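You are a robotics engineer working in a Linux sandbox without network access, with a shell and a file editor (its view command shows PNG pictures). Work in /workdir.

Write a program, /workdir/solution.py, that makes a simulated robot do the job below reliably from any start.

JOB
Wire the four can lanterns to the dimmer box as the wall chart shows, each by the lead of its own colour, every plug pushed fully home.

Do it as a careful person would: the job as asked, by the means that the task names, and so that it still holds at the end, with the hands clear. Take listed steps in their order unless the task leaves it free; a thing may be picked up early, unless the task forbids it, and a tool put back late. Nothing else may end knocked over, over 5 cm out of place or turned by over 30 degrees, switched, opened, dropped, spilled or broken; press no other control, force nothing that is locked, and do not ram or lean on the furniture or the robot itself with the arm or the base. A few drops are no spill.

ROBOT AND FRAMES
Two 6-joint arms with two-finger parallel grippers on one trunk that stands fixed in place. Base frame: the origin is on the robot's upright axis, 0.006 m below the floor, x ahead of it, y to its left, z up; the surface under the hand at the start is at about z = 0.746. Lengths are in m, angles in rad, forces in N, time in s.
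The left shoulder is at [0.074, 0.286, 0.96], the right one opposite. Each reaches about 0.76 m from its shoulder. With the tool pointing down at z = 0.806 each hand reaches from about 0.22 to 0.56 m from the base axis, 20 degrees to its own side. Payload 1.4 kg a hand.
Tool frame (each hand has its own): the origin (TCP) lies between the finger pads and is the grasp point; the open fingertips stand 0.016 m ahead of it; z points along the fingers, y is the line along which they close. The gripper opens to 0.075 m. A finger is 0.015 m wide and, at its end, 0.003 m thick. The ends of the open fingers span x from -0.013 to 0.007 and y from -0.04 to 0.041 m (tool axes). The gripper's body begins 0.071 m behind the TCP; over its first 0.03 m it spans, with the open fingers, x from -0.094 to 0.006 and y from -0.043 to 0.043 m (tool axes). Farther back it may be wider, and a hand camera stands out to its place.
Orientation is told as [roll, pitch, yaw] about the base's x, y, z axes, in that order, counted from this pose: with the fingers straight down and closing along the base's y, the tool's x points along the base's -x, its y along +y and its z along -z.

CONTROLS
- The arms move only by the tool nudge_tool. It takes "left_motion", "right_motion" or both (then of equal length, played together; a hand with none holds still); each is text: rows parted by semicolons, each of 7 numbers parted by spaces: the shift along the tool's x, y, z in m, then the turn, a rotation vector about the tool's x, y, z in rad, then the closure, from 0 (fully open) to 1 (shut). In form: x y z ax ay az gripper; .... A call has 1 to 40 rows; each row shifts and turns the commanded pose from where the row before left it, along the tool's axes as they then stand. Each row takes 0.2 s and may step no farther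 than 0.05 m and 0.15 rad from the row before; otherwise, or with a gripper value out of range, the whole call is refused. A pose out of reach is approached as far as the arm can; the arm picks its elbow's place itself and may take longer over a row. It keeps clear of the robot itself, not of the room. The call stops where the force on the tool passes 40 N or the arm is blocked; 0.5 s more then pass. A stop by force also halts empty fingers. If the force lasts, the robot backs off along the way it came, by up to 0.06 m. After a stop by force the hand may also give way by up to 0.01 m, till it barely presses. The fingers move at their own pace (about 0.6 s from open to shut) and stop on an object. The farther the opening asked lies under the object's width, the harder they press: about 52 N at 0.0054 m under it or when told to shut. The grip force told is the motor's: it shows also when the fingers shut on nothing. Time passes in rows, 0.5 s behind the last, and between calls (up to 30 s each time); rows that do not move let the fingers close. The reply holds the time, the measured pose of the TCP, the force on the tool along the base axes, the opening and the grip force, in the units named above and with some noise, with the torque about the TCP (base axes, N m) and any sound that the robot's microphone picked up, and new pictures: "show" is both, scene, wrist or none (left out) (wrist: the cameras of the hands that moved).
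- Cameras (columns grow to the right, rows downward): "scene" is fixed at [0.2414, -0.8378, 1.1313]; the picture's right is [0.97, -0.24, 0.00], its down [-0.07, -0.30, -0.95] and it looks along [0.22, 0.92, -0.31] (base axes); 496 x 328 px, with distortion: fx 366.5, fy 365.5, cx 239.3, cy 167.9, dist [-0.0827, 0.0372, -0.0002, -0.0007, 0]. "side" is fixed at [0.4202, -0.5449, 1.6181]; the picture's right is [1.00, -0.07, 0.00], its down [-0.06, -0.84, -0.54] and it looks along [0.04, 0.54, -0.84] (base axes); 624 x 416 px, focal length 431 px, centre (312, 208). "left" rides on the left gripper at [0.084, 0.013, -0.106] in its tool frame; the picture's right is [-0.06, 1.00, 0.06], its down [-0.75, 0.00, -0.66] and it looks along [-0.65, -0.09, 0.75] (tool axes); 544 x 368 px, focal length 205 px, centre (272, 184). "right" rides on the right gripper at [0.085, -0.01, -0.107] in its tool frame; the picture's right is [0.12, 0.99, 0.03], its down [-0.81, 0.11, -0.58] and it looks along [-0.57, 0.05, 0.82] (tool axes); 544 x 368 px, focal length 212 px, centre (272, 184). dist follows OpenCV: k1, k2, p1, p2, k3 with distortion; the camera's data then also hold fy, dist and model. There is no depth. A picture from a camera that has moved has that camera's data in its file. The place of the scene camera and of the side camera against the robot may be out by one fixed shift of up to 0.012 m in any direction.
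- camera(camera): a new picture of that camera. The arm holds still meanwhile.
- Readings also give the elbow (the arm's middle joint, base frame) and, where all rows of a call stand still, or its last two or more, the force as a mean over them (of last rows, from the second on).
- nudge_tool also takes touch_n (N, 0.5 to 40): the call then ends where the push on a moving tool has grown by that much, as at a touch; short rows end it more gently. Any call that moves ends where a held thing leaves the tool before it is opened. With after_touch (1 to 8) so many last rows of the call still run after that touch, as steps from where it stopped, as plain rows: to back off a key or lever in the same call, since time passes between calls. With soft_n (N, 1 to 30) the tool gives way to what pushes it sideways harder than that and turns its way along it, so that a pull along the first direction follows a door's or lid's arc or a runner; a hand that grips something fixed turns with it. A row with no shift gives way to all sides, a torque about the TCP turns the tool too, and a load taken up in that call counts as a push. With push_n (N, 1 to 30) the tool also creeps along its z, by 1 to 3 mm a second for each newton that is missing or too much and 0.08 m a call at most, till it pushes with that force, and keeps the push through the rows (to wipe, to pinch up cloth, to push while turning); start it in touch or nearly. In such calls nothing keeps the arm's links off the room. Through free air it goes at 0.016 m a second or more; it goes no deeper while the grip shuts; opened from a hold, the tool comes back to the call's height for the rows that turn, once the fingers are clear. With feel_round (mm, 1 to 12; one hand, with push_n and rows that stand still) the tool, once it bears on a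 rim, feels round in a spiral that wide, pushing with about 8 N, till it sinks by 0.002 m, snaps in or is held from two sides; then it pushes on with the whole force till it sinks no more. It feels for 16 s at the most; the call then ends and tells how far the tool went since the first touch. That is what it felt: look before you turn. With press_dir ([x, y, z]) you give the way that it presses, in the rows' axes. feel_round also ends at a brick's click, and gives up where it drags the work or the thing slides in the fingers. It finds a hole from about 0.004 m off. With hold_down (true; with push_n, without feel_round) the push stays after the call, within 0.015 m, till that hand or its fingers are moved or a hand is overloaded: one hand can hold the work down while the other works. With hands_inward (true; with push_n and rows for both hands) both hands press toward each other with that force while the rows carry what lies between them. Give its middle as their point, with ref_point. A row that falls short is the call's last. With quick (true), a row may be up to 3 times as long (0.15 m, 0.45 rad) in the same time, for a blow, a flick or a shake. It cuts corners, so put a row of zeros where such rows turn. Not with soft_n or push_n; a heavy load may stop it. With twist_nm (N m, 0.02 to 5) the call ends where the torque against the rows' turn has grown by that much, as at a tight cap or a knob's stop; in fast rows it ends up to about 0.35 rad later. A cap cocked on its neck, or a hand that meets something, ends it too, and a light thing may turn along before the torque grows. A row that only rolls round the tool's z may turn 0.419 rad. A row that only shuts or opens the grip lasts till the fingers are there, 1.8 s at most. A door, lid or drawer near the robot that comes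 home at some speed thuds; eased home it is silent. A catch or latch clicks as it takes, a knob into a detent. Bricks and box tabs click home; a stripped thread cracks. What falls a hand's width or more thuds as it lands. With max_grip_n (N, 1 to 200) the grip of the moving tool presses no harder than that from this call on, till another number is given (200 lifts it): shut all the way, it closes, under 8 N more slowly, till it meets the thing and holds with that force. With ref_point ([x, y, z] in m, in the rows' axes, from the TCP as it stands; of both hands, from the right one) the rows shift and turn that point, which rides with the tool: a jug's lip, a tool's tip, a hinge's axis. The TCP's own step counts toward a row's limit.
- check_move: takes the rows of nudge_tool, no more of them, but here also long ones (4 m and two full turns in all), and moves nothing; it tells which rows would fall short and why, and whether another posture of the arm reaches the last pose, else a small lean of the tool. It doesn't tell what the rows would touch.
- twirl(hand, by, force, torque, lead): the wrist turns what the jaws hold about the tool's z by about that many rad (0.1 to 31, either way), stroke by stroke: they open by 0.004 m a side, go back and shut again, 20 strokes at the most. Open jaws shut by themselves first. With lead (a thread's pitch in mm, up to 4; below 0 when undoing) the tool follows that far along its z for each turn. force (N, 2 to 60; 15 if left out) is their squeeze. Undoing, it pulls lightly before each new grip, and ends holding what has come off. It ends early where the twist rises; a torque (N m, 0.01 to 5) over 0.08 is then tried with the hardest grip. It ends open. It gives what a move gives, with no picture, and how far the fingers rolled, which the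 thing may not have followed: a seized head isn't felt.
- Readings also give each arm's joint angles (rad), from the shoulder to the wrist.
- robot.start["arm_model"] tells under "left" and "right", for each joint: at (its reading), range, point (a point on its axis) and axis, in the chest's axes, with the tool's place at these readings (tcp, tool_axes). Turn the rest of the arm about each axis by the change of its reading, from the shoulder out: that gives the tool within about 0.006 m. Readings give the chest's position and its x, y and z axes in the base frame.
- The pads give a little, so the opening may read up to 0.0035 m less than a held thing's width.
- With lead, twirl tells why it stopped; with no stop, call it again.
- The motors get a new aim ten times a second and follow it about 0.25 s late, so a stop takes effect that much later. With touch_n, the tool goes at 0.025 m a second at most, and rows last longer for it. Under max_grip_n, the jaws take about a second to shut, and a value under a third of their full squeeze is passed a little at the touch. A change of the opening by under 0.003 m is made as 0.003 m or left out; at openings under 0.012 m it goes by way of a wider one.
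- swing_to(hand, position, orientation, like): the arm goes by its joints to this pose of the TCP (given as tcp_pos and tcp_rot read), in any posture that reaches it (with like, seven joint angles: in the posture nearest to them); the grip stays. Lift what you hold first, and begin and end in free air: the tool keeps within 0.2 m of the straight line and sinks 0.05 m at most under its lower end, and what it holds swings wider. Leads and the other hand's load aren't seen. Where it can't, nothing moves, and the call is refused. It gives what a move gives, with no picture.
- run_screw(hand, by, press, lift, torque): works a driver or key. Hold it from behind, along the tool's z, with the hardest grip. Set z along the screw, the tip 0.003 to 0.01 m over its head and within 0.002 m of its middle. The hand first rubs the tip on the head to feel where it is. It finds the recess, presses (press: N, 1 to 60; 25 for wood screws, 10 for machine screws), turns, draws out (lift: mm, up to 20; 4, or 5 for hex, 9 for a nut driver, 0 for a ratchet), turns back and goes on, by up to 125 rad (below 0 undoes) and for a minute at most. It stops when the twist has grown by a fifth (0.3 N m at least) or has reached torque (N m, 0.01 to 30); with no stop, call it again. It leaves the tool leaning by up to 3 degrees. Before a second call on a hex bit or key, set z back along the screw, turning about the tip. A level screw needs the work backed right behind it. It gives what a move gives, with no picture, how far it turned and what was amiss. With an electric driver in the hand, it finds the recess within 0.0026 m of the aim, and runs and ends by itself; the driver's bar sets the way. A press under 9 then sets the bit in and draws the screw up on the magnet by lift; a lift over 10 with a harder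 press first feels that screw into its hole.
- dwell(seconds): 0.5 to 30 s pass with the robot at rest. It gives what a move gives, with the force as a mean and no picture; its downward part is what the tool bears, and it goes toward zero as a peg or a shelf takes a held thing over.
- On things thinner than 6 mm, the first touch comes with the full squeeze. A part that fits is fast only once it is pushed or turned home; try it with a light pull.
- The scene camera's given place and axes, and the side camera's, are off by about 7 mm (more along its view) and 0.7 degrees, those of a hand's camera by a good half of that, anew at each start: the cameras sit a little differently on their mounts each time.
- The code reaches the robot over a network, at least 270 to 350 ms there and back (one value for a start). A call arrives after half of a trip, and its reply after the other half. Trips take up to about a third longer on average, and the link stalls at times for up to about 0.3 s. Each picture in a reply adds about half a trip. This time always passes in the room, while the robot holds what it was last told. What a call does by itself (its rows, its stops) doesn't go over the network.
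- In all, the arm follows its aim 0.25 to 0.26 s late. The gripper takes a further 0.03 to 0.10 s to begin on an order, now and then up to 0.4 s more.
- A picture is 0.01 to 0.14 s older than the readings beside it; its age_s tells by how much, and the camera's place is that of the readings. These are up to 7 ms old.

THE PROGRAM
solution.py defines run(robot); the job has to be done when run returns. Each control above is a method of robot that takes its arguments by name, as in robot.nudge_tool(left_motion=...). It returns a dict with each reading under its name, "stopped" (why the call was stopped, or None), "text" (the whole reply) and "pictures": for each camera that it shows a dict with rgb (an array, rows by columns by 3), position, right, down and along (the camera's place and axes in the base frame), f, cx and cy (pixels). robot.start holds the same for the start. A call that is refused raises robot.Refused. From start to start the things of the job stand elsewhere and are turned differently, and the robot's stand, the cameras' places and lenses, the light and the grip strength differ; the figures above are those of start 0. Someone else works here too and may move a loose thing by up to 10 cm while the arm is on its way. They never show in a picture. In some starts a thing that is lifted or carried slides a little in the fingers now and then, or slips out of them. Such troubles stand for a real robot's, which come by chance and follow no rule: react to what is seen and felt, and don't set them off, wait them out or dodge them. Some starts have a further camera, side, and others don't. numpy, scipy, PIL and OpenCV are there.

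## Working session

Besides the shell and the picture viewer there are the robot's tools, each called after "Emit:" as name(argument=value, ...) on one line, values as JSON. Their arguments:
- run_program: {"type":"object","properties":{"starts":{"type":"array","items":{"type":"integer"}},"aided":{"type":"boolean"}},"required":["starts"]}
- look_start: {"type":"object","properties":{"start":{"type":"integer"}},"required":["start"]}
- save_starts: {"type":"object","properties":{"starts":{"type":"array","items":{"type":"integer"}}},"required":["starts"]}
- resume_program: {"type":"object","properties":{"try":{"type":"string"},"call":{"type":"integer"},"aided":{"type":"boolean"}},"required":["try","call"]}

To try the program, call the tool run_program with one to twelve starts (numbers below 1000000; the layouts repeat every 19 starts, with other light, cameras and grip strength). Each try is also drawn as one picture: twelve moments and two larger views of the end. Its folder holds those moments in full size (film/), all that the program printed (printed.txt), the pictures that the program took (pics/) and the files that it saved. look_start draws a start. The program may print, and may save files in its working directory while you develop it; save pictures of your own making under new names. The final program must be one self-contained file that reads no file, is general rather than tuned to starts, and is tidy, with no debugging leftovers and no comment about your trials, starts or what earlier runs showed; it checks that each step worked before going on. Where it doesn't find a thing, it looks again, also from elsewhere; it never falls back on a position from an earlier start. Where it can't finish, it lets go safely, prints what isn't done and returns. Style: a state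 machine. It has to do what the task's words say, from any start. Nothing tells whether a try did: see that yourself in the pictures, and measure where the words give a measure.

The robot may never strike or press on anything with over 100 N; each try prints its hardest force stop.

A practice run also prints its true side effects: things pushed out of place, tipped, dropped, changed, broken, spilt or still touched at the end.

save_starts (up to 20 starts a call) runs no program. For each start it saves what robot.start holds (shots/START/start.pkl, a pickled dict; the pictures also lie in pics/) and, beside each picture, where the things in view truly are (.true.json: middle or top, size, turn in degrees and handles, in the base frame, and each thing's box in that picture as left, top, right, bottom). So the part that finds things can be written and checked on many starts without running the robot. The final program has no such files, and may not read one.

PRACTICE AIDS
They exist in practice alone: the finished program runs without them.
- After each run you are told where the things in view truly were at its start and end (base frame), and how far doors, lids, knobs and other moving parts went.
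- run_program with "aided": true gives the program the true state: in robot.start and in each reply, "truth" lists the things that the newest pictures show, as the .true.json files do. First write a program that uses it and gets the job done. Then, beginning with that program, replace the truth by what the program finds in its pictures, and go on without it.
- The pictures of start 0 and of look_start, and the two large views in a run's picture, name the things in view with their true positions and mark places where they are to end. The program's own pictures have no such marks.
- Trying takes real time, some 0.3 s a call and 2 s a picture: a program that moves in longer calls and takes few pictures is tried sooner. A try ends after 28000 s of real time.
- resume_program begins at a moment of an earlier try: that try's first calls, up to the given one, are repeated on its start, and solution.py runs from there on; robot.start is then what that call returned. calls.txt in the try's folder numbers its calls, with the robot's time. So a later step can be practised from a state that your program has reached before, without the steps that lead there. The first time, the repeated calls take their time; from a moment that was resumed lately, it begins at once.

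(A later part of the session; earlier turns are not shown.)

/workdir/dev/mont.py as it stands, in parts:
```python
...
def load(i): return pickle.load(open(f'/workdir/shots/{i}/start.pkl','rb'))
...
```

View /workdir/view/side_a.png

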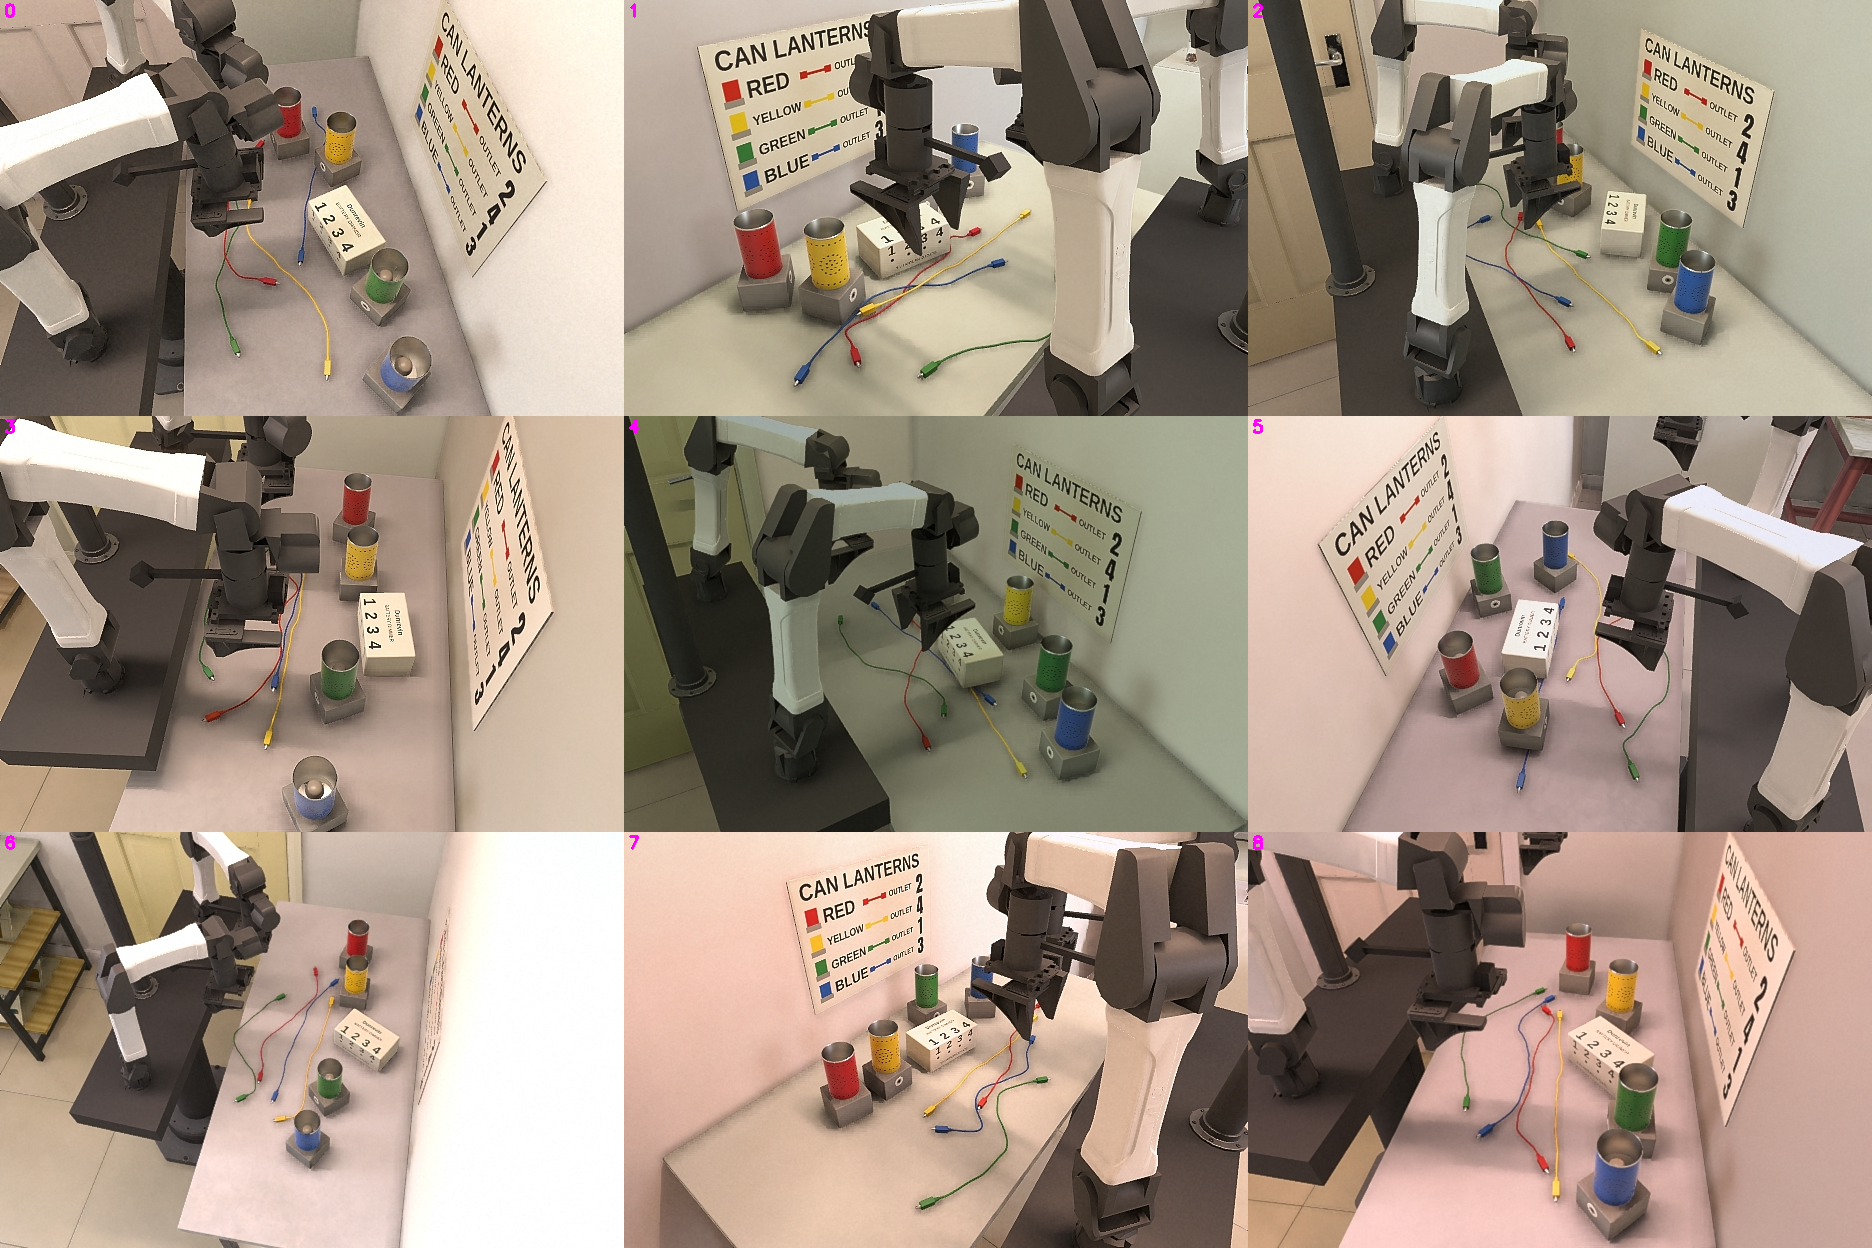

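View /workdir/view/side_b.png

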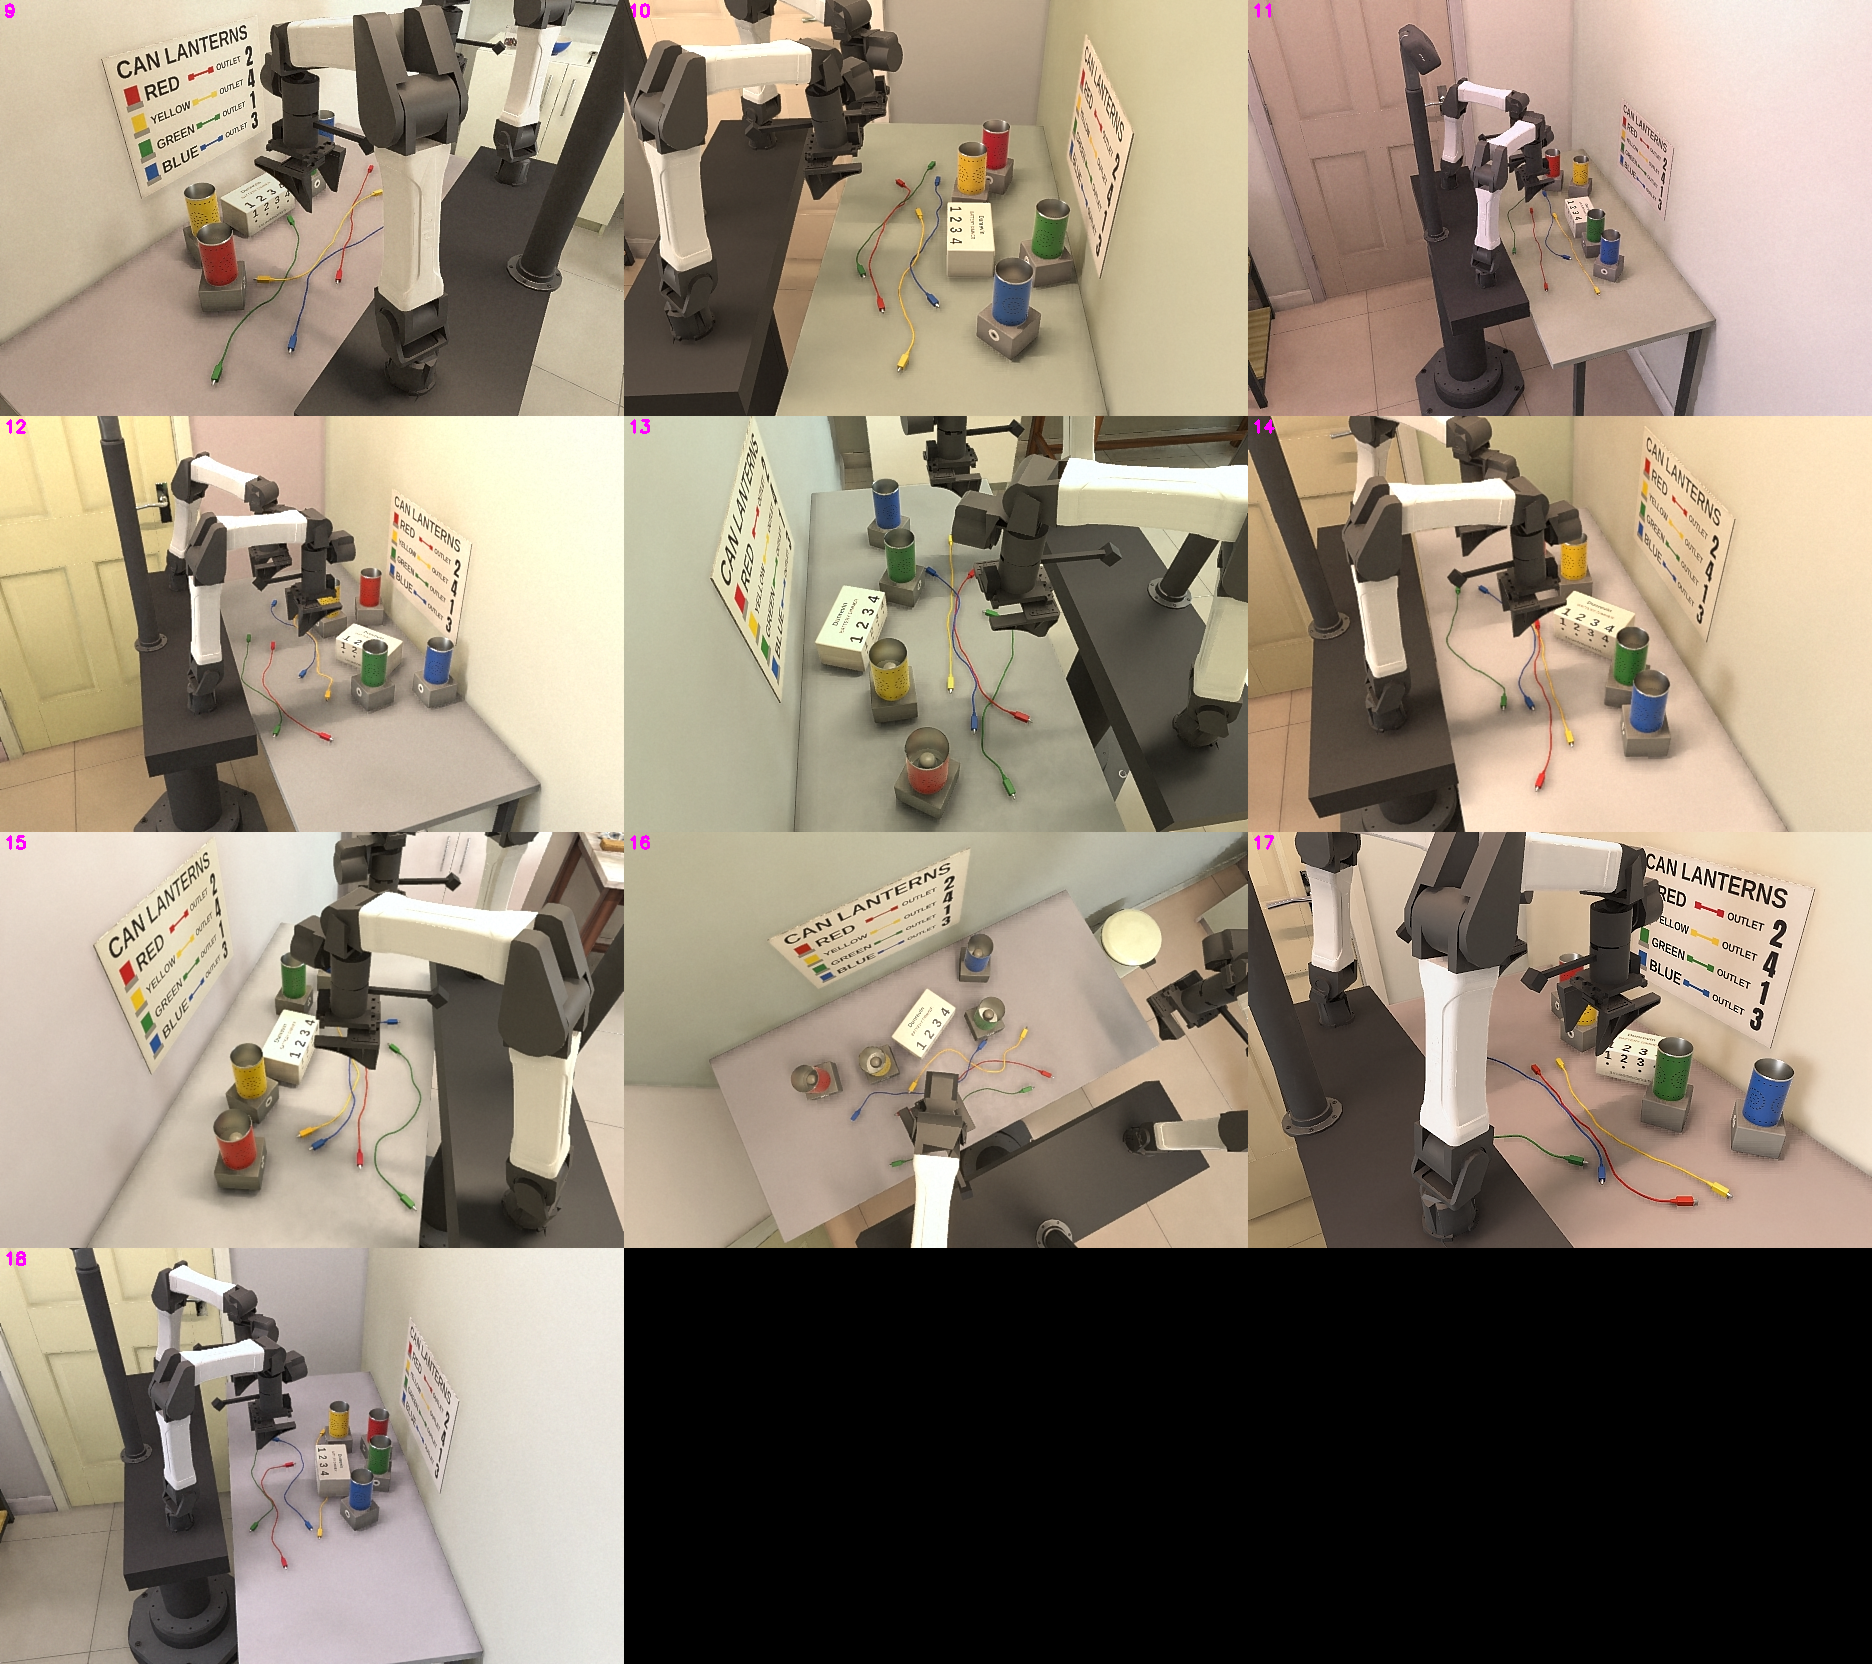

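View /workdir/view/scene_a.png

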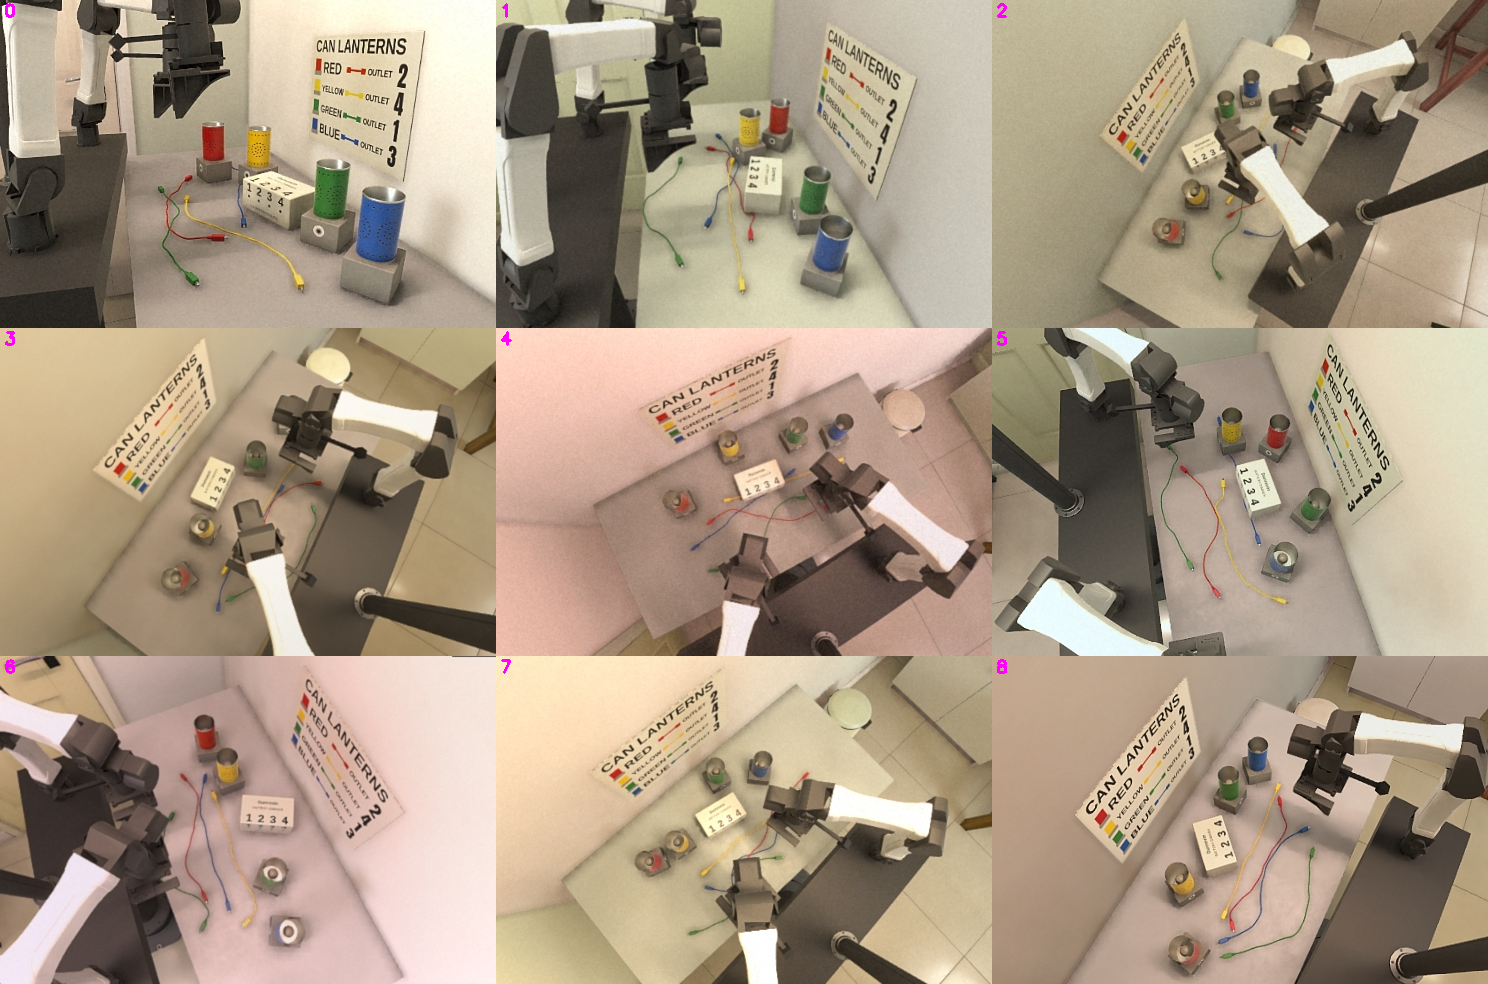

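```bash
cd /workdir; cat > dev/truth.py <<'E'
import json,glob
def truth(i):
    T={}
    for f in glob.glob(f'/workdir/shots/{i}/pics/*.true.json'):
        for t in json.load(open(f))['things']:
            T[(t['name'],tuple(t['centre']))]=t
    return [T[k] for k in sorted(T)]
if __name__=='__main__':
    import pickle
    for i in range(19):
        s=pickle.load(open(f'/workdir/shots/{i}/start.pkl','rb'))
        print('---',i,s['left_tcp_pos'],s['right_tcp_pos'],s['chest position'])
        for t in truth(i):
            if 'plug' in t['name'] or 'lead' in t['name']: continue
            print('  ',t['name'],t['centre'],t.get('size'),t.get('yaw'),t.get('tilt'),t.get('foot_top_z'),{k:v for k,v in t.items() if k not in('name','centre','size','yaw','tilt','foot_top_z','box')})
E
python3 dev/truth.py
```

```text
--- 0 [0.2635, 0.0575, 0.9957] [0.2978, -0.1588, 1.0315] [0.0, -0.0002, 0.9599]
   dimmer box [0.538, -0.063, 0.785] [0.167, 0.098, 0.079] -66.0 0 [0.746, 0.825] {}
   green can lantern [0.592, -0.215, 0.832] [0.085, 0.085, 0.171] -52.0 0 [0.746, 0.917] {}
   red can lantern [0.428, 0.224, 0.832] [0.085, 0.085, 0.171] -77.0 0 [0.746, 0.917] {}
   yellow can lantern [0.543, 0.134, 0.832] [0.085, 0.085, 0.171] -65.0 1 [0.746, 0.918] {}
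--- 1 [0.3262, 0.2221, 0.9952] [0.2635, -0.0569, 0.9956] [0.0001, 0.0001, 0.9598]
   dimmer box [0.551, 0.04, 0.787] [0.163, 0.096, 0.076] -108.0 0 [0.748, 0.826] {}
   green can lantern [0.638, -0.092, 0.831] [0.082, 0.082, 0.166] -95.0 0 [0.748, 0.915] {}
   red can lantern [0.665, 0.286, 0.831] [0.082, 0.082, 0.166] -43.0 0 [0.748, 0.915] {}
   yellow can lantern [0.55, 0.232, 0.831] [0.082, 0.082, 0.166] -75.0 0 [0.748, 0.915] {}
--- 2 [0.2916, 0.1571, 1.0208] [0.2615, -0.0756, 0.9946] [0.0002, -0.0001, 0.9599]
   blue can lantern [0.547, -0.226, 0.83] [0.081, 0.081, 0.164] -138.0 0 [0.748, 0.912] {}
   dimmer box [0.561, 0.084, 0.786] [0.16, 0.094, 0.075] -120.0 0 [0.748, 0.823] {}
   green can lantern [0.579, -0.096, 0.83] [0.081, 0.081, 0.164] -33.0 0 [0.748, 0.912] {}
   yellow can lantern [0.49, 0.248, 0.83] [0.081, 0.081, 0.164] -58.0 0 [0.748, 0.912] {}
--- 3 [0.2716, 0.0258, 0.984] [0.2774, -0.2801, 0.9815] [0.0, -0.0001, 0.96]
   blue can lantern [0.42, -0.467, 0.816] [0.079, 0.079, 0.161] -151.0 0 [0.736, 0.897] {}
   green can lantern [0.455, -0.264, 0.816] [0.079, 0.079, 0.161] -67.0 0 [0.736, 0.897] {}
   red can lantern [0.491, 0.195, 0.816] [0.079, 0.079, 0.161] -113.0 0 [0.736, 0.897] {}
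   yellow can lantern [0.499, 0.02, 0.816] [0.079, 0.079, 0.161] -92.0 0 [0.736, 0.897] {}
--- 4 [0.2645, 0.0679, 0.9896] [0.3216, -0.2263, 0.988] [-0.0, 0.0001, 0.96]
   blue can lantern [0.535, -0.443, 0.823] [0.081, 0.081, 0.163] -101.0 0 [0.742, 0.905] {}
   dimmer box [0.528, -0.107, 0.782] [0.16, 0.094, 0.075] -100.0 2 [0.741, 0.822] {}
   green can lantern [0.602, -0.301, 0.823] [0.081, 0.081, 0.163] -92.0 0 [0.742, 0.905] {}
   red can lantern [0.599, 0.177, 0.823] [0.081, 0.081, 0.163] -96.0 0 [0.742, 0.905] {}
--- 5 [0.2595, 0.0865, 0.9948] [0.2445, -0.4801, 1.0278] [0.0001, 0.0, 0.96]
   blue can lantern [0.521, -0.285, 0.829] [0.082, 0.082, 0.166] -32.0 0 [0.747, 0.912] {}
   dimmer box [0.514, -0.042, 0.785] [0.162, 0.095, 0.076] -86.0 1 [0.746, 0.824] {}
   red can lantern [0.613, 0.106, 0.829] [0.082, 0.082, 0.166] -47.0 0 [0.747, 0.912] {}
   yellow can lantern [0.472, 0.16, 0.831] [0.082, 0.082, 0.166] -85.0 2 [0.746, 0.915] {}
--- 6 [0.2556, 0.0897, 1.0256] [0.2465, -0.111, 1.0303] [0.0, -0.0002, 0.9601]
   green can lantern [0.565, -0.185, 0.83] [0.085, 0.085, 0.172] -44.0 0 [0.743, 0.916] {}
   yellow can lantern [0.569, 0.187, 0.83] [0.085, 0.085, 0.172] -89.0 0 [0.743, 0.916] {}
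--- 7 [0.2515, 0.101, 1.021] [0.3016, -0.139, 0.9826] [-0.0002, 0.0001, 0.9601]
   blue can lantern [0.546, -0.255, 0.817] [0.08, 0.08, 0.161] -53.0 0 [0.736, 0.898] {}
   dimmer box [0.532, -0.037, 0.773] [0.158, 0.093, 0.074] -104.0 0 [0.736, 0.81] {}
   green can lantern [0.642, -0.128, 0.817] [0.08, 0.08, 0.161] -104.0 0 [0.736, 0.898] {}
   yellow can lantern [0.564, 0.135, 0.817] [0.08, 0.08, 0.161] -100.0 0 [0.736, 0.898] {}
--- 8 [0.2872, 0.4232, 0.978] [0.3055, -0.2495, 0.9789] [0.0001, 0.0001, 0.96]
   blue can lantern [0.589, -0.358, 0.814] [0.08, 0.08, 0.161] -43.0 0 [0.733, 0.895] {}
   dimmer box [0.555, -0.049, 0.77] [0.158, 0.093, 0.074] -41.0 0 [0.733, 0.807] {}
   green can lantern [0.608, -0.221, 0.814] [0.08, 0.08, 0.161] -86.0 0 [0.733, 0.895] {}
   red can lantern [0.445, 0.248, 0.814] [0.08, 0.08, 0.161] -94.0 0 [0.733, 0.895] {}
--- 9 [0.2966, 0.147, 0.9857] [0.2702, -0.4509, 0.9819] [-0.0001, 0.0, 0.9599]
   blue can lantern [0.568, -0.294, 0.82] [0.082, 0.082, 0.165] -82.0 0 [0.737, 0.902] {}
   dimmer box [0.571, 0.003, 0.775] [0.161, 0.095, 0.076] -98.0 0 [0.737, 0.813] {}
   red can lantern [0.458, 0.257, 0.82] [0.082, 0.082, 0.165] -53.0 0 [0.737, 0.902] {}
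   yellow can lantern [0.581, 0.171, 0.82] [0.082, 0.082, 0.165] -110.0 0 [0.737, 0.902] {}
--- 10 [0.2976, 0.1454, 0.9843] [0.2597, -0.0761, 0.9831] [0.0001, -0.0, 0.96]
   blue can lantern [0.602, -0.245, 0.821] [0.085, 0.085, 0.172] -47.0 0 [0.735, 0.907] {}
   dimmer box [0.552, 0.002, 0.775] [0.168, 0.099, 0.079] -94.0 0 [0.735, 0.814] {}
   red can lantern [0.64, 0.27, 0.821] [0.085, 0.085, 0.172] -24.0 0 [0.735, 0.907] {}
   yellow can lantern [0.571, 0.164, 0.821] [0.085, 0.085, 0.172] -102.0 0 [0.735, 0.907] {}
--- 11 [0.2483, 0.1091, 1.0268] [0.2543, -0.0957, 1.0282] [0.0001, 0.0001, 0.9598]
   blue can lantern [0.501, -0.279, 0.83] [0.084, 0.084, 0.169] -46.0 0 [0.745, 0.915] {}
   dimmer box [0.517, 0.018, 0.784] [0.165, 0.097, 0.078] -96.0 0 [0.745, 0.823] {}
   green can lantern [0.503, -0.148, 0.83] [0.084, 0.084, 0.169] -99.0 0 [0.745, 0.915] {}
   red can lantern [0.504, 0.323, 0.83] [0.084, 0.084, 0.169] -117.0 0 [0.745, 0.915] {}
--- 12 [0.2682, 0.0499, 0.9909] [0.302, -0.2536, 1.0186] [0.0001, -0.0, 0.96]
   dimmer box [0.558, -0.101, 0.781] [0.169, 0.099, 0.079] -51.0 0 [0.741, 0.82] {}
   green can lantern [0.508, -0.263, 0.827] [0.085, 0.085, 0.172] -78.0 0 [0.741, 0.914] {}
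   red can lantern [0.642, 0.119, 0.827] [0.085, 0.085, 0.172] -105.0 0 [0.741, 0.914] {}
   yellow can lantern [0.497, 0.096, 0.827] [0.085, 0.085, 0.172] -79.0 0 [0.741, 0.914] {}
--- 13 [0.3096, 0.1194, 0.9913] [0.3499, -0.2342, 0.9909] [-0.0003, -0.0002, 0.96]
   blue can lantern [0.528, -0.387, 0.829] [0.086, 0.086, 0.173] -121.0 0 [0.742, 0.915] {}
   green can lantern [0.51, -0.187, 0.829] [0.086, 0.086, 0.173] -116.0 0 [0.742, 0.915] {}
   red can lantern [0.51, 0.295, 0.829] [0.086, 0.086, 0.173] -33.0 0 [0.742, 0.915] {}
   yellow can lantern [0.556, 0.116, 0.829] [0.086, 0.086, 0.173] -89.0 0 [0.742, 0.915] {}
--- 14 [0.2687, 0.0463, 0.9923] [0.3162, -0.2364, 0.9901] [-0.0001, -0.0, 0.9599]
   blue can lantern [0.539, -0.405, 0.828] [0.086, 0.086, 0.173] -105.0 0 [0.741, 0.915] {}
   dimmer box [0.543, -0.083, 0.781] [0.169, 0.1, 0.08] -48.0 0 [0.741, 0.821] {}
   green can lantern [0.552, -0.281, 0.828] [0.086, 0.086, 0.173] -120.0 0 [0.741, 0.915] {}
   red can lantern [0.474, 0.215, 0.828] [0.086, 0.086, 0.173] -74.0 0 [0.741, 0.915] {}
--- 15 [0.3151, 0.1022, 0.9783] [0.2768, -0.1854, 1.0076] [0.0, 0.0001, 0.9599]
   blue can lantern [0.43, -0.351, 0.813] [0.082, 0.082, 0.165] -90.0 0 [0.73, 0.895] {}
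   dimmer box [0.497, -0.057, 0.768] [0.161, 0.095, 0.076] -99.0 0 [0.73, 0.806] {}
   red can lantern [0.535, 0.247, 0.813] [0.082, 0.082, 0.165] -85.0 0 [0.73, 0.895] {}
   yellow can lantern [0.552, 0.093, 0.813] [0.082, 0.082, 0.165] -111.0 0 [0.73, 0.895] {}
--- 16 [0.3057, 0.1301, 0.9939] [0.2779, -0.4427, 1.0248] [-0.0, -0.0001, 0.9601]
   dimmer box [0.58, 0.042, 0.785] [0.169, 0.1, 0.08] -62.0 0 [0.745, 0.825] {}
   green can lantern [0.515, -0.117, 0.832] [0.086, 0.086, 0.173] -94.0 0 [0.745, 0.918] {}
   red can lantern [0.566, 0.367, 0.832] [0.086, 0.086, 0.173] -99.0 0 [0.745, 0.918] {}
   yellow can lantern [0.534, 0.203, 0.832] [0.086, 0.086, 0.173] -95.0 0 [0.745, 0.918] {}
--- 17 [0.267, 0.0567, 0.9874] [0.3329, -0.2096, 0.9862] [-0.0, 0.0002, 0.9598]
   blue can lantern [0.609, -0.365, 0.821] [0.08, 0.08, 0.162] -140.0 0 [0.74, 0.902] {}
   dimmer box [0.576, -0.082, 0.778] [0.158, 0.093, 0.074] -57.0 0 [0.74, 0.815] {}
   green can lantern [0.524, -0.225, 0.821] [0.08, 0.08, 0.162] -148.0 0 [0.74, 0.902] {}
   yellow can lantern [0.553, 0.084, 0.821] [0.08, 0.08, 0.162] -85.0 0 [0.74, 0.902] {}
--- 18 [0.2631, 0.0632, 1.012] [0.2815, -0.1782, 1.0023] [0.0, 0.0001, 0.9601]
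   blue can lantern [0.542, -0.278, 0.812] [0.08, 0.08, 0.161] -74.0 0 [0.732, 0.892] {}
   dimmer box [0.51, -0.106, 0.77] [0.157, 0.093, 0.074] -100.0 2 [0.731, 0.808] {}
   green can lantern [0.637, -0.151, 0.812] [0.08, 0.08, 0.161] -23.0 0 [0.732, 0.892] {}
   yellow can lantern [0.569, 0.04, 0.812] [0.08, 0.08, 0.161] -98.0 0 [0.732, 0.892] {}
```

View /workdir/view/right_a.png

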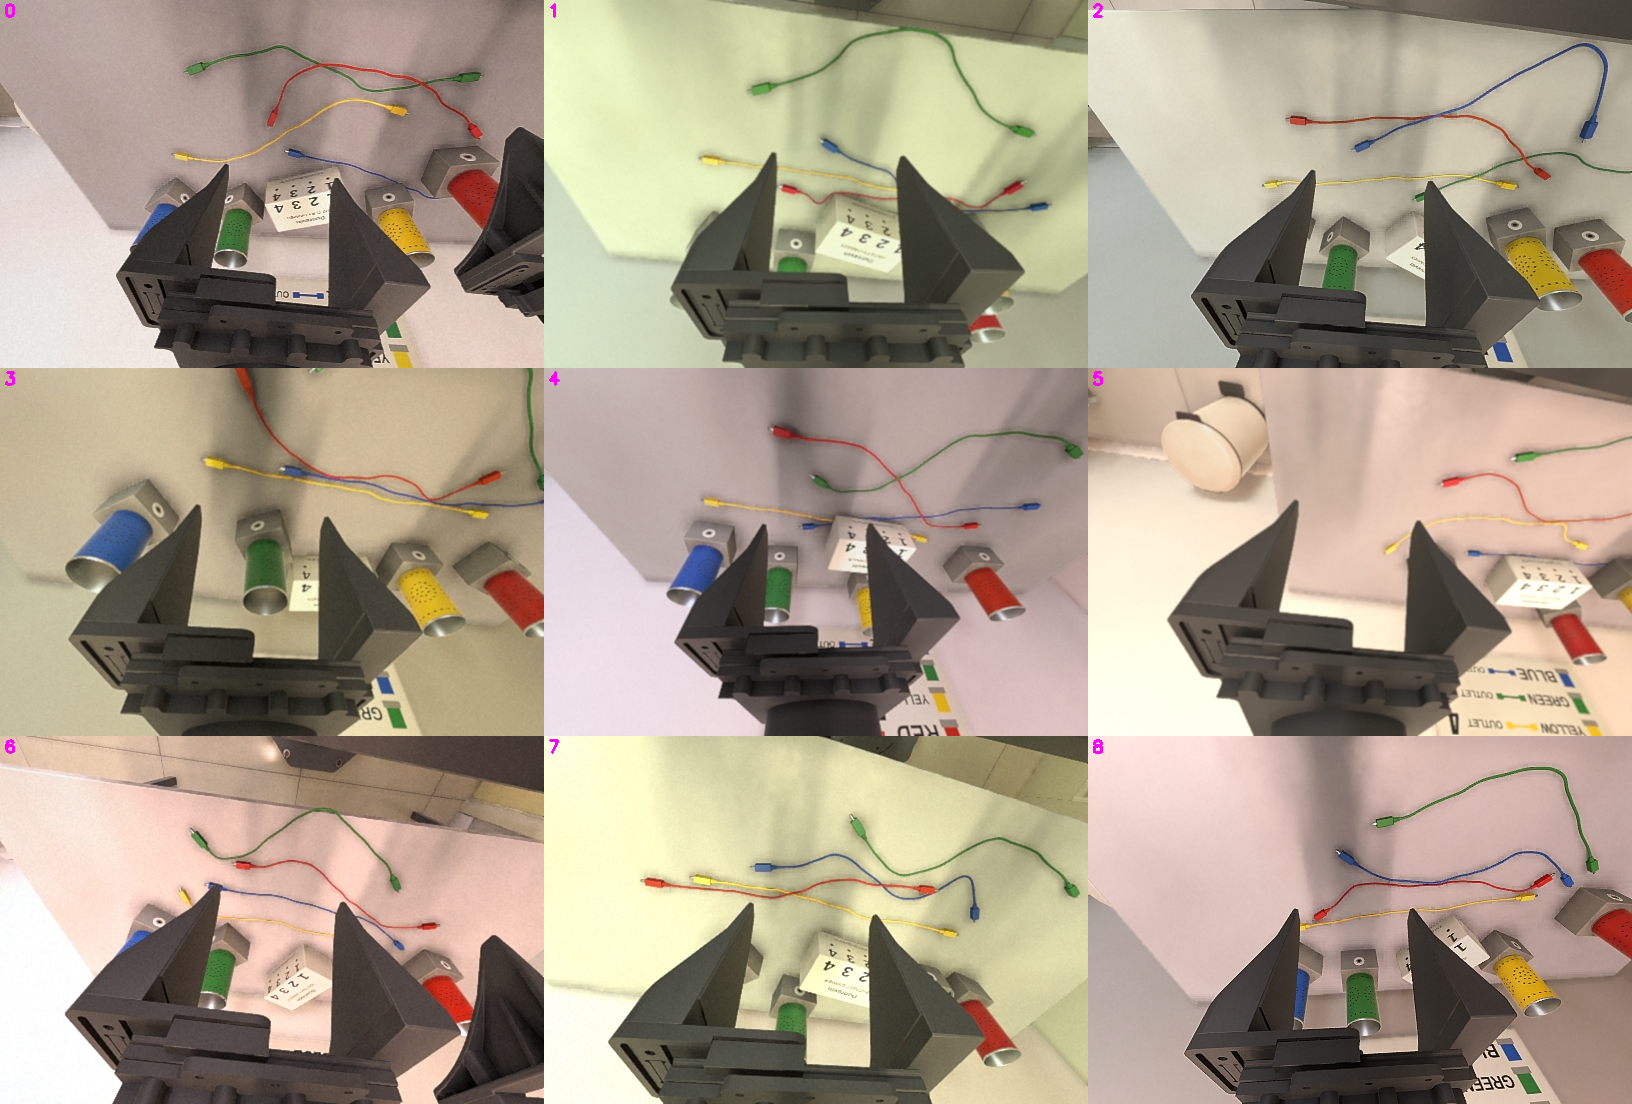

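Emit:
look_start(start=4)

```text
time_s: 0.0
left_tcp_pos: [0.2645, 0.0679, 0.9896]
left_tcp_rot: [0.004, -0.009, -0.012]
left_wrist_force: [0.0, 0.0, -0.5]
left_moment: [0.01, 0.01, 0.01]
left_width: 0.0751
left_grip_force: 0.0
left_joint angles: [0.756, 0.258, 0.0, 1.492, 1.386, 1.578, 0.744]
left_elbow: [0.124, 0.2402, 1.215]
right_tcp_pos: [0.3216, -0.2263, 0.988]
right_tcp_rot: [0.009, 0.005, 0.007]
right_wrist_force: [-0.4, -0.8, -0.8]
right_moment: [-0.01, 0.02, 0.02]
right_width: 0.0751
right_grip_force: 0.1
right_joint angles: [0.232, 0.166, 0.0, 1.616, 1.365, 1.56, 0.225]
right_elbow: [0.122, -0.2848, 1.2201]
chest position: [-0.0, 0.0001, 0.96]
chest axes: [[1.0, -0.0001, 0.0], [0.0001, 1.0, 0.0], [0.0, 0.0, 1.0]]
pictures: runs/002_start4/pics/000_scene.png, runs/002_start4/pics/000_right.png, runs/002_start4/pics/000_left.png, runs/002_start4/pics/000_side.png
```

```bash
cd /workdir; python3 -c "
import sys; sys.path.insert(0,'dev')
from truth import truth
for t in truth(11): print(t)
"
cat > solution.py <<'E'
import numpy as np, time, os, pickle
from scipy.spatial.transform import Rotation as Rot
R0=np.diag([-1.,1,-1])
def rot(rpy): return Rot.from_euler('xyz',rpy).as_matrix()@R0
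def run(robot):
    print(os.getcwd(), os.listdir('.'), os.cpu_count())
    st=robot.start
    print(st['truth'])
    h='right'
    cmd=[np.array(st[h+'_tcp_pos']),rot(st[h+'_tcp_rot'])]
    def go(p,rpy,g=0,show='wrist',**k):
        p=np.array(p);R=rot(rpy)
        rv=Rot.from_matrix(cmd[1].T@R).as_rotvec()
        n=int(max(np.linalg.norm(p-cmd[0])/0.03,np.linalg.norm(rv)/0.1))+1
        rows=[];Rc=cmd[1]
        for i in range(n):
            d=Rc.T@(p-cmd[0])/n
            rows.append(' '.join('%.5f'%v for v in [*d,*(rv/n),g]))
            Rc=Rc@Rot.from_rotvec(rv/n).as_matrix()
        t=time.time()
        r=robot.nudge_tool(**{h+'_motion':';'.join(rows)},show=show,**k)
        cmd[0],cmd[1]=p,R
        print('GO',p,rpy,'->',r[h+'_tcp_pos'],r[h+'_tcp_rot'],r['stopped'],'real',time.time()-t)
        return r
    r=go([0.33,-0.15,0.95],[0,0,0]); print(r['text']); print(r.keys()); print(r.get('truth'))
    r=go([0.33,-0.15,0.95],[0,0,0],show='none')
    r=go([0.33,-0.15,0.95],[0,0,0],show='none')
    r=go([0.33,-0.15,0.85],[0,0,0])
    r=go([0.38,-0.15,0.80],[0,0,0])
    r=go([0.38,-0.15,0.80],[0,-0.5,0])
    r=go([0.42,-0.15,0.79],[0,-0.8,0],g=0.85)
    r=go([0.38,-0.05,0.85],[0,-0.8,0],g=0)
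    r=go([0.41,0.02,0.80],[0,-0.8,0],g=0.85)
    r=go([0.41,0.02,0.80],[0,-0.8,0],g=0)
    r=go([0.41,-0.02,1.0],[0,-0.8,0],g=0)
    r=go([0.45,-0.02,1.05],[0,-1.4,0],g=0); print(r['text'])
    r=robot.camera(camera='right'); print(r['text'], r.keys())
    r=robot.check_move(right_motion='0 0 0.6 0 0 0 0'); print(r)
E
```

```text
{'name': 'blue can lantern', 'centre': [0.501, -0.279, 0.83], 'size': [0.084, 0.084, 0.169], 'yaw': -46.0, 'tilt': 0, 'foot_top_z': [0.745, 0.915], 'box': [0, 212, 109, 321]}
{'name': 'blue lead', 'centre': [0.398, 0.051, 0.748], 'corners': [[0.374, -0.14, 0.751], [0.448, 0.25, 0.751], [0.448, 0.25, 0.751], [0.362, -0.127, 0.75]], 'top_z': 0.751, 'box': [123, 155, 322, 187]}
{'name': 'blue plug', 'centre': [0.388, -0.155, 0.751], 'size': [0.012, 0.012, 0.046], 'yaw': -102.0, 'tilt': 90, 'foot_top_z': [0.745, 0.757], 'box': [112, 174, 126, 192]}
{'name': 'blue plug', 'centre': [0.448, 0.271, 0.751], 'size': [0.012, 0.012, 0.046], 'yaw': -100.0, 'tilt': 90, 'foot_top_z': [0.745, 0.757], 'box': [322, 181, 330, 188]}
{'name': 'dimmer box', 'centre': [0.517, 0.018, 0.784], 'size': [0.165, 0.097, 0.078], 'yaw': -96.0, 'tilt': 0, 'foot_top_z': [0.745, 0.823], 'box': [176, 203, 260, 260]}
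{'name': 'green can lantern', 'centre': [0.503, -0.148, 0.83], 'size': [0.084, 0.084, 0.169], 'yaw': -99.0, 'tilt': 0, 'foot_top_z': [0.745, 0.915], 'box': [82, 210, 167, 308]}
{'name': 'green lead', 'centre': [0.288, 0.159, 0.748], 'corners': [[0.226, -0.034, 0.751], [0.396, 0.326, 0.751], [0.396, 0.326, 0.751], [0.226, -0.034, 0.751]], 'top_z': 0.751, 'box': [153, 86, 360, 160]}
{'name': 'green plug', 'centre': [0.22, -0.054, 0.751], 'size': [0.012, 0.012, 0.046], 'yaw': -100.0, 'tilt': 90, 'foot_top_z': [0.745, 0.757], 'box': [119, 76, 154, 90]}
{'name': 'green plug', 'centre': [0.405, 0.346, 0.751], 'size': [0.012, 0.012, 0.046], 'yaw': -137.0, 'tilt': 90, 'foot_top_z': [0.745, 0.757], 'box': [359, 158, 377, 168]}
{'name': 'red can lantern', 'centre': [0.504, 0.323, 0.83], 'size': [0.084, 0.084, 0.169], 'yaw': -117.0, 'tilt': 0, 'foot_top_z': [0.745, 0.915], 'box': [328, 183, 388, 226]}
{'name': 'red lead', 'centre': [0.313, -0.053, 0.748], 'corners': [[0.272, -0.258, 0.751], [0.354, 0.152, 0.751], [0.354, 0.152, 0.751], [0.272, -0.258, 0.751]], 'top_z': 0.751, 'box': [18, 129, 275, 151]}
{'name': 'red plug', 'centre': [0.268, -0.279, 0.751], 'size': [0.012, 0.012, 0.046], 'yaw': -55.0, 'tilt': 90, 'foot_top_z': [0.745, 0.757], 'box': [0, 124, 20, 134]}
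{'name': 'red plug', 'centre': [0.359, 0.172, 0.751], 'size': [0.012, 0.012, 0.046], 'yaw': -40.0, 'tilt': 90, 'foot_top_z': [0.745, 0.757], 'box': [275, 147, 298, 156]}
{'name': 'yellow lead', 'centre': [0.43, -0.126, 0.748], 'corners': [[0.425, -0.335, 0.751], [0.425, -0.335, 0.751], [0.435, 0.083, 0.751], [0.435, 0.083, 0.751]], 'top_z': 0.751, 'box': [33, 188, 245, 210]}
{'name': 'yellow plug', 'centre': [0.425, -0.356, 0.751], 'size': [0.012, 0.012, 0.046], 'yaw': -105.0, 'tilt': 90, 'foot_top_z': [0.745, 0.757], 'box': [7, 206, 34, 215]}
{'name': 'yellow plug', 'centre': [0.435, 0.104, 0.751], 'size': [0.012, 0.012, 0.046], 'yaw': -112.0, 'tilt': 90, 'foot_top_z': [0.745, 0.757], 'box': [244, 184, 266, 192]}
```

Emit:
run_program(starts=[11], aided=true)

```text
start 11: the program ran to its end; ended at 21 s after 14 calls; force stops 0; side effects: none; picture: runs/003_start11/film.png
truly, at the start (base frame, m): green lead middle [0.288, 0.159, 0.748]; green plug middle [0.405, 0.346, 0.751], turned -137.0 degrees; green plug middle [0.22, -0.054, 0.751], turned -100.0 degrees; red lead middle [0.313, -0.053, 0.748]; red plug middle [0.359, 0.172, 0.751], turned -40.0 degrees; red plug middle [0.268, -0.279, 0.751], turned -55.0 degrees; blue lead middle [0.398, 0.051, 0.748]; blue plug middle [0.448, 0.271, 0.751], turned -100.0 degrees; blue plug middle [0.388, -0.155, 0.751], turned -102.0 degrees; yellow lead middle [0.43, -0.126, 0.748]; yellow plug middle [0.435, 0.104, 0.751], turned -112.0 degrees; yellow plug middle [0.425, -0.356, 0.751], turned -105.0 degrees; green can lantern middle [0.503, -0.148, 0.83], turned -99.0 degrees; dimmer box middle [0.517, 0.018, 0.784], turned -96.0 degrees; blue can lantern middle [0.501, -0.279,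 0.83], turned -46.0 degrees; red can lantern middle [0.504, 0.323, 0.83], turned -117.0 degrees
truly, at the end (base frame, m): green lead middle [0.288, 0.159, 0.748]; green plug middle [0.405, 0.346, 0.751], turned -137.0 degrees; green plug middle [0.22, -0.054, 0.751], turned -100.0 degrees; red lead middle [0.313, -0.053, 0.748]; red plug middle [0.359, 0.172, 0.751], turned -40.0 degrees; red plug middle [0.268, -0.279, 0.751], turned -55.0 degrees; blue lead middle [0.398, 0.051, 0.748]; blue plug middle [0.448, 0.271, 0.751], turned -100.0 degrees; blue plug middle [0.388, -0.155, 0.751], turned -102.0 degrees; yellow lead middle [0.43, -0.126, 0.748]; yellow plug middle [0.435, 0.104, 0.751], turned -112.0 degrees; yellow plug middle [0.425, -0.356, 0.751], turned -105.0 degrees; dimmer box middle [0.517, 0.018, 0.784], turned -96.0 degrees; green can lantern middle [0.503, -0.148, 0.83], turned -99.0 degrees; yellow can lantern middle [0.595, 0.229, 0.83], turned -126.0 degrees; blue can lantern middle [0.501, -0.279, 0.83], turned -46.0 degrees
here)', 'truth': [{'name': 'green lead', 'centre': [0.288, 0.159, 0.748], 'corners': [[0.226, -0.034, 0.751], [0.396, 0.326, 0.751], [0.396, 0.326, 0.751], [0.226, -0.034, 0.751]], 'top_z': 0.751}, {'name': 'green plug', 'centre': [0.405, 0.346, 0.751], 'size': [0.012, 0.012, 0.046], 'yaw': -137.0, 'tilt': 90, 'foot_top_z': [0.745, 0.757]}, {'name': 'green plug', 'centre': [0.22, -0.054, 0.751], 'size': [0.012, 0.012, 0.046], 'yaw': -100.0, 'tilt': 90, 'foot_top_z': [0.745, 0.757]}, {'name': 'red lead', 'centre': [0.313, -0.053, 0.748], 'corners': [[0.272, -0.258, 0.751], [0.354, 0.152, 0.751], [0.354, 0.152, 0.751], [0.272, -0.258, 0.751]], 'top_z': 0.751}, {'name': 'red plug', 'centre': [0.359, 0.172, 0.751], 'size':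 [0.012, 0.012, 0.046], 'yaw': -40.0, 'tilt': 90, 'foot_top_z': [0.745, 0.757]}, {'name': 'red plug', 'centre': [0.268, -0.279, 0.751], 'size': [0.012, 0.012, 0.046], 'yaw': -55.0, 'tilt': 90, 'foot_top_z': [0.745, 0.757]}, {'name': 'blue lead', 'centre': [0.398, 0.051, 0.748], 'corners': [[0.374, -0.14, 0.751], [0.448, 0.25, 0.751], [0.448, 0.25, 0.751], [0.362, -0.127, 0.75]], 'top_z': 0.751}, {'name': 'blue plug', 'centre': [0.448, 0.271, 0.751], 'size': [0.012, 0.012, 0.046], 'yaw': -100.0, 'tilt': 90, 'foot_top_z': [0.745, 0.757]}, {'name': 'blue plug', 'centre': [0.388, -0.155, 0.751], 'size': [0.012, 0.012, 0.046], 'yaw': -102.0, 'tilt': 90, 'foot_top_z': [0.745, 0.757]}, {'name': 'yellow lead', 'centre': [0.43, -0.126, 0.748], 'corners': [[0.425, -0.335, 0.751], [0.425, -0.335, 0.751], [0.435, 0.083, 0.751], [0.435, 0.083, 0.751]], 'top_z': 0.751}, {'name': 'yellow plug', 'centre': [0.435, 0.104, 0.751], 'size': [0.012, 0.012, 0.046], 'yaw': -112.0, 'tilt': 90, 'foot_top_z': [0.745, 0.757]}, {'name': 'yellow plug', 'centre': [0.425, -0.356, 0.751], 'size': [0.012, 0.012, 0.046], 'yaw': -105.0, 'tilt': 90, 'foot_top_z': [0.745, 0.757]}, {'name': 'dimmer box', 'centre': [0.517, 0.018, 0.784], 'size': [0.165, 0.097, 0.078], 'yaw': -96.0, 'tilt': 0, 'foot_top_z': [0.745, 0.823]}, {'name': 'green can lantern', 'centre': [0.503, -0.148, 0.83], 'size': [0.084, 0.084, 0.169], 'yaw': -99.0, 'tilt': 0, 'foot_top_z': [0.745, 0.915]}, {'name': 'yellow can lantern', 'centre': [0.595, 0.229, 0.83], 'size': [0.084, 0.084, 0.169], 'yaw': -126.0, 'tilt': 0, 'foot_top_z': [0.745, 0.915]}, {'name': 'blue can lantern', 'centre': [0.501, -0.279, 0.83], 'size': [0.084, 0.084, 0.169], 'yaw': -46.0, 'tilt': 0, 'foot_top_z': [0.745, 0.915]}], 'pictures': {}}
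```

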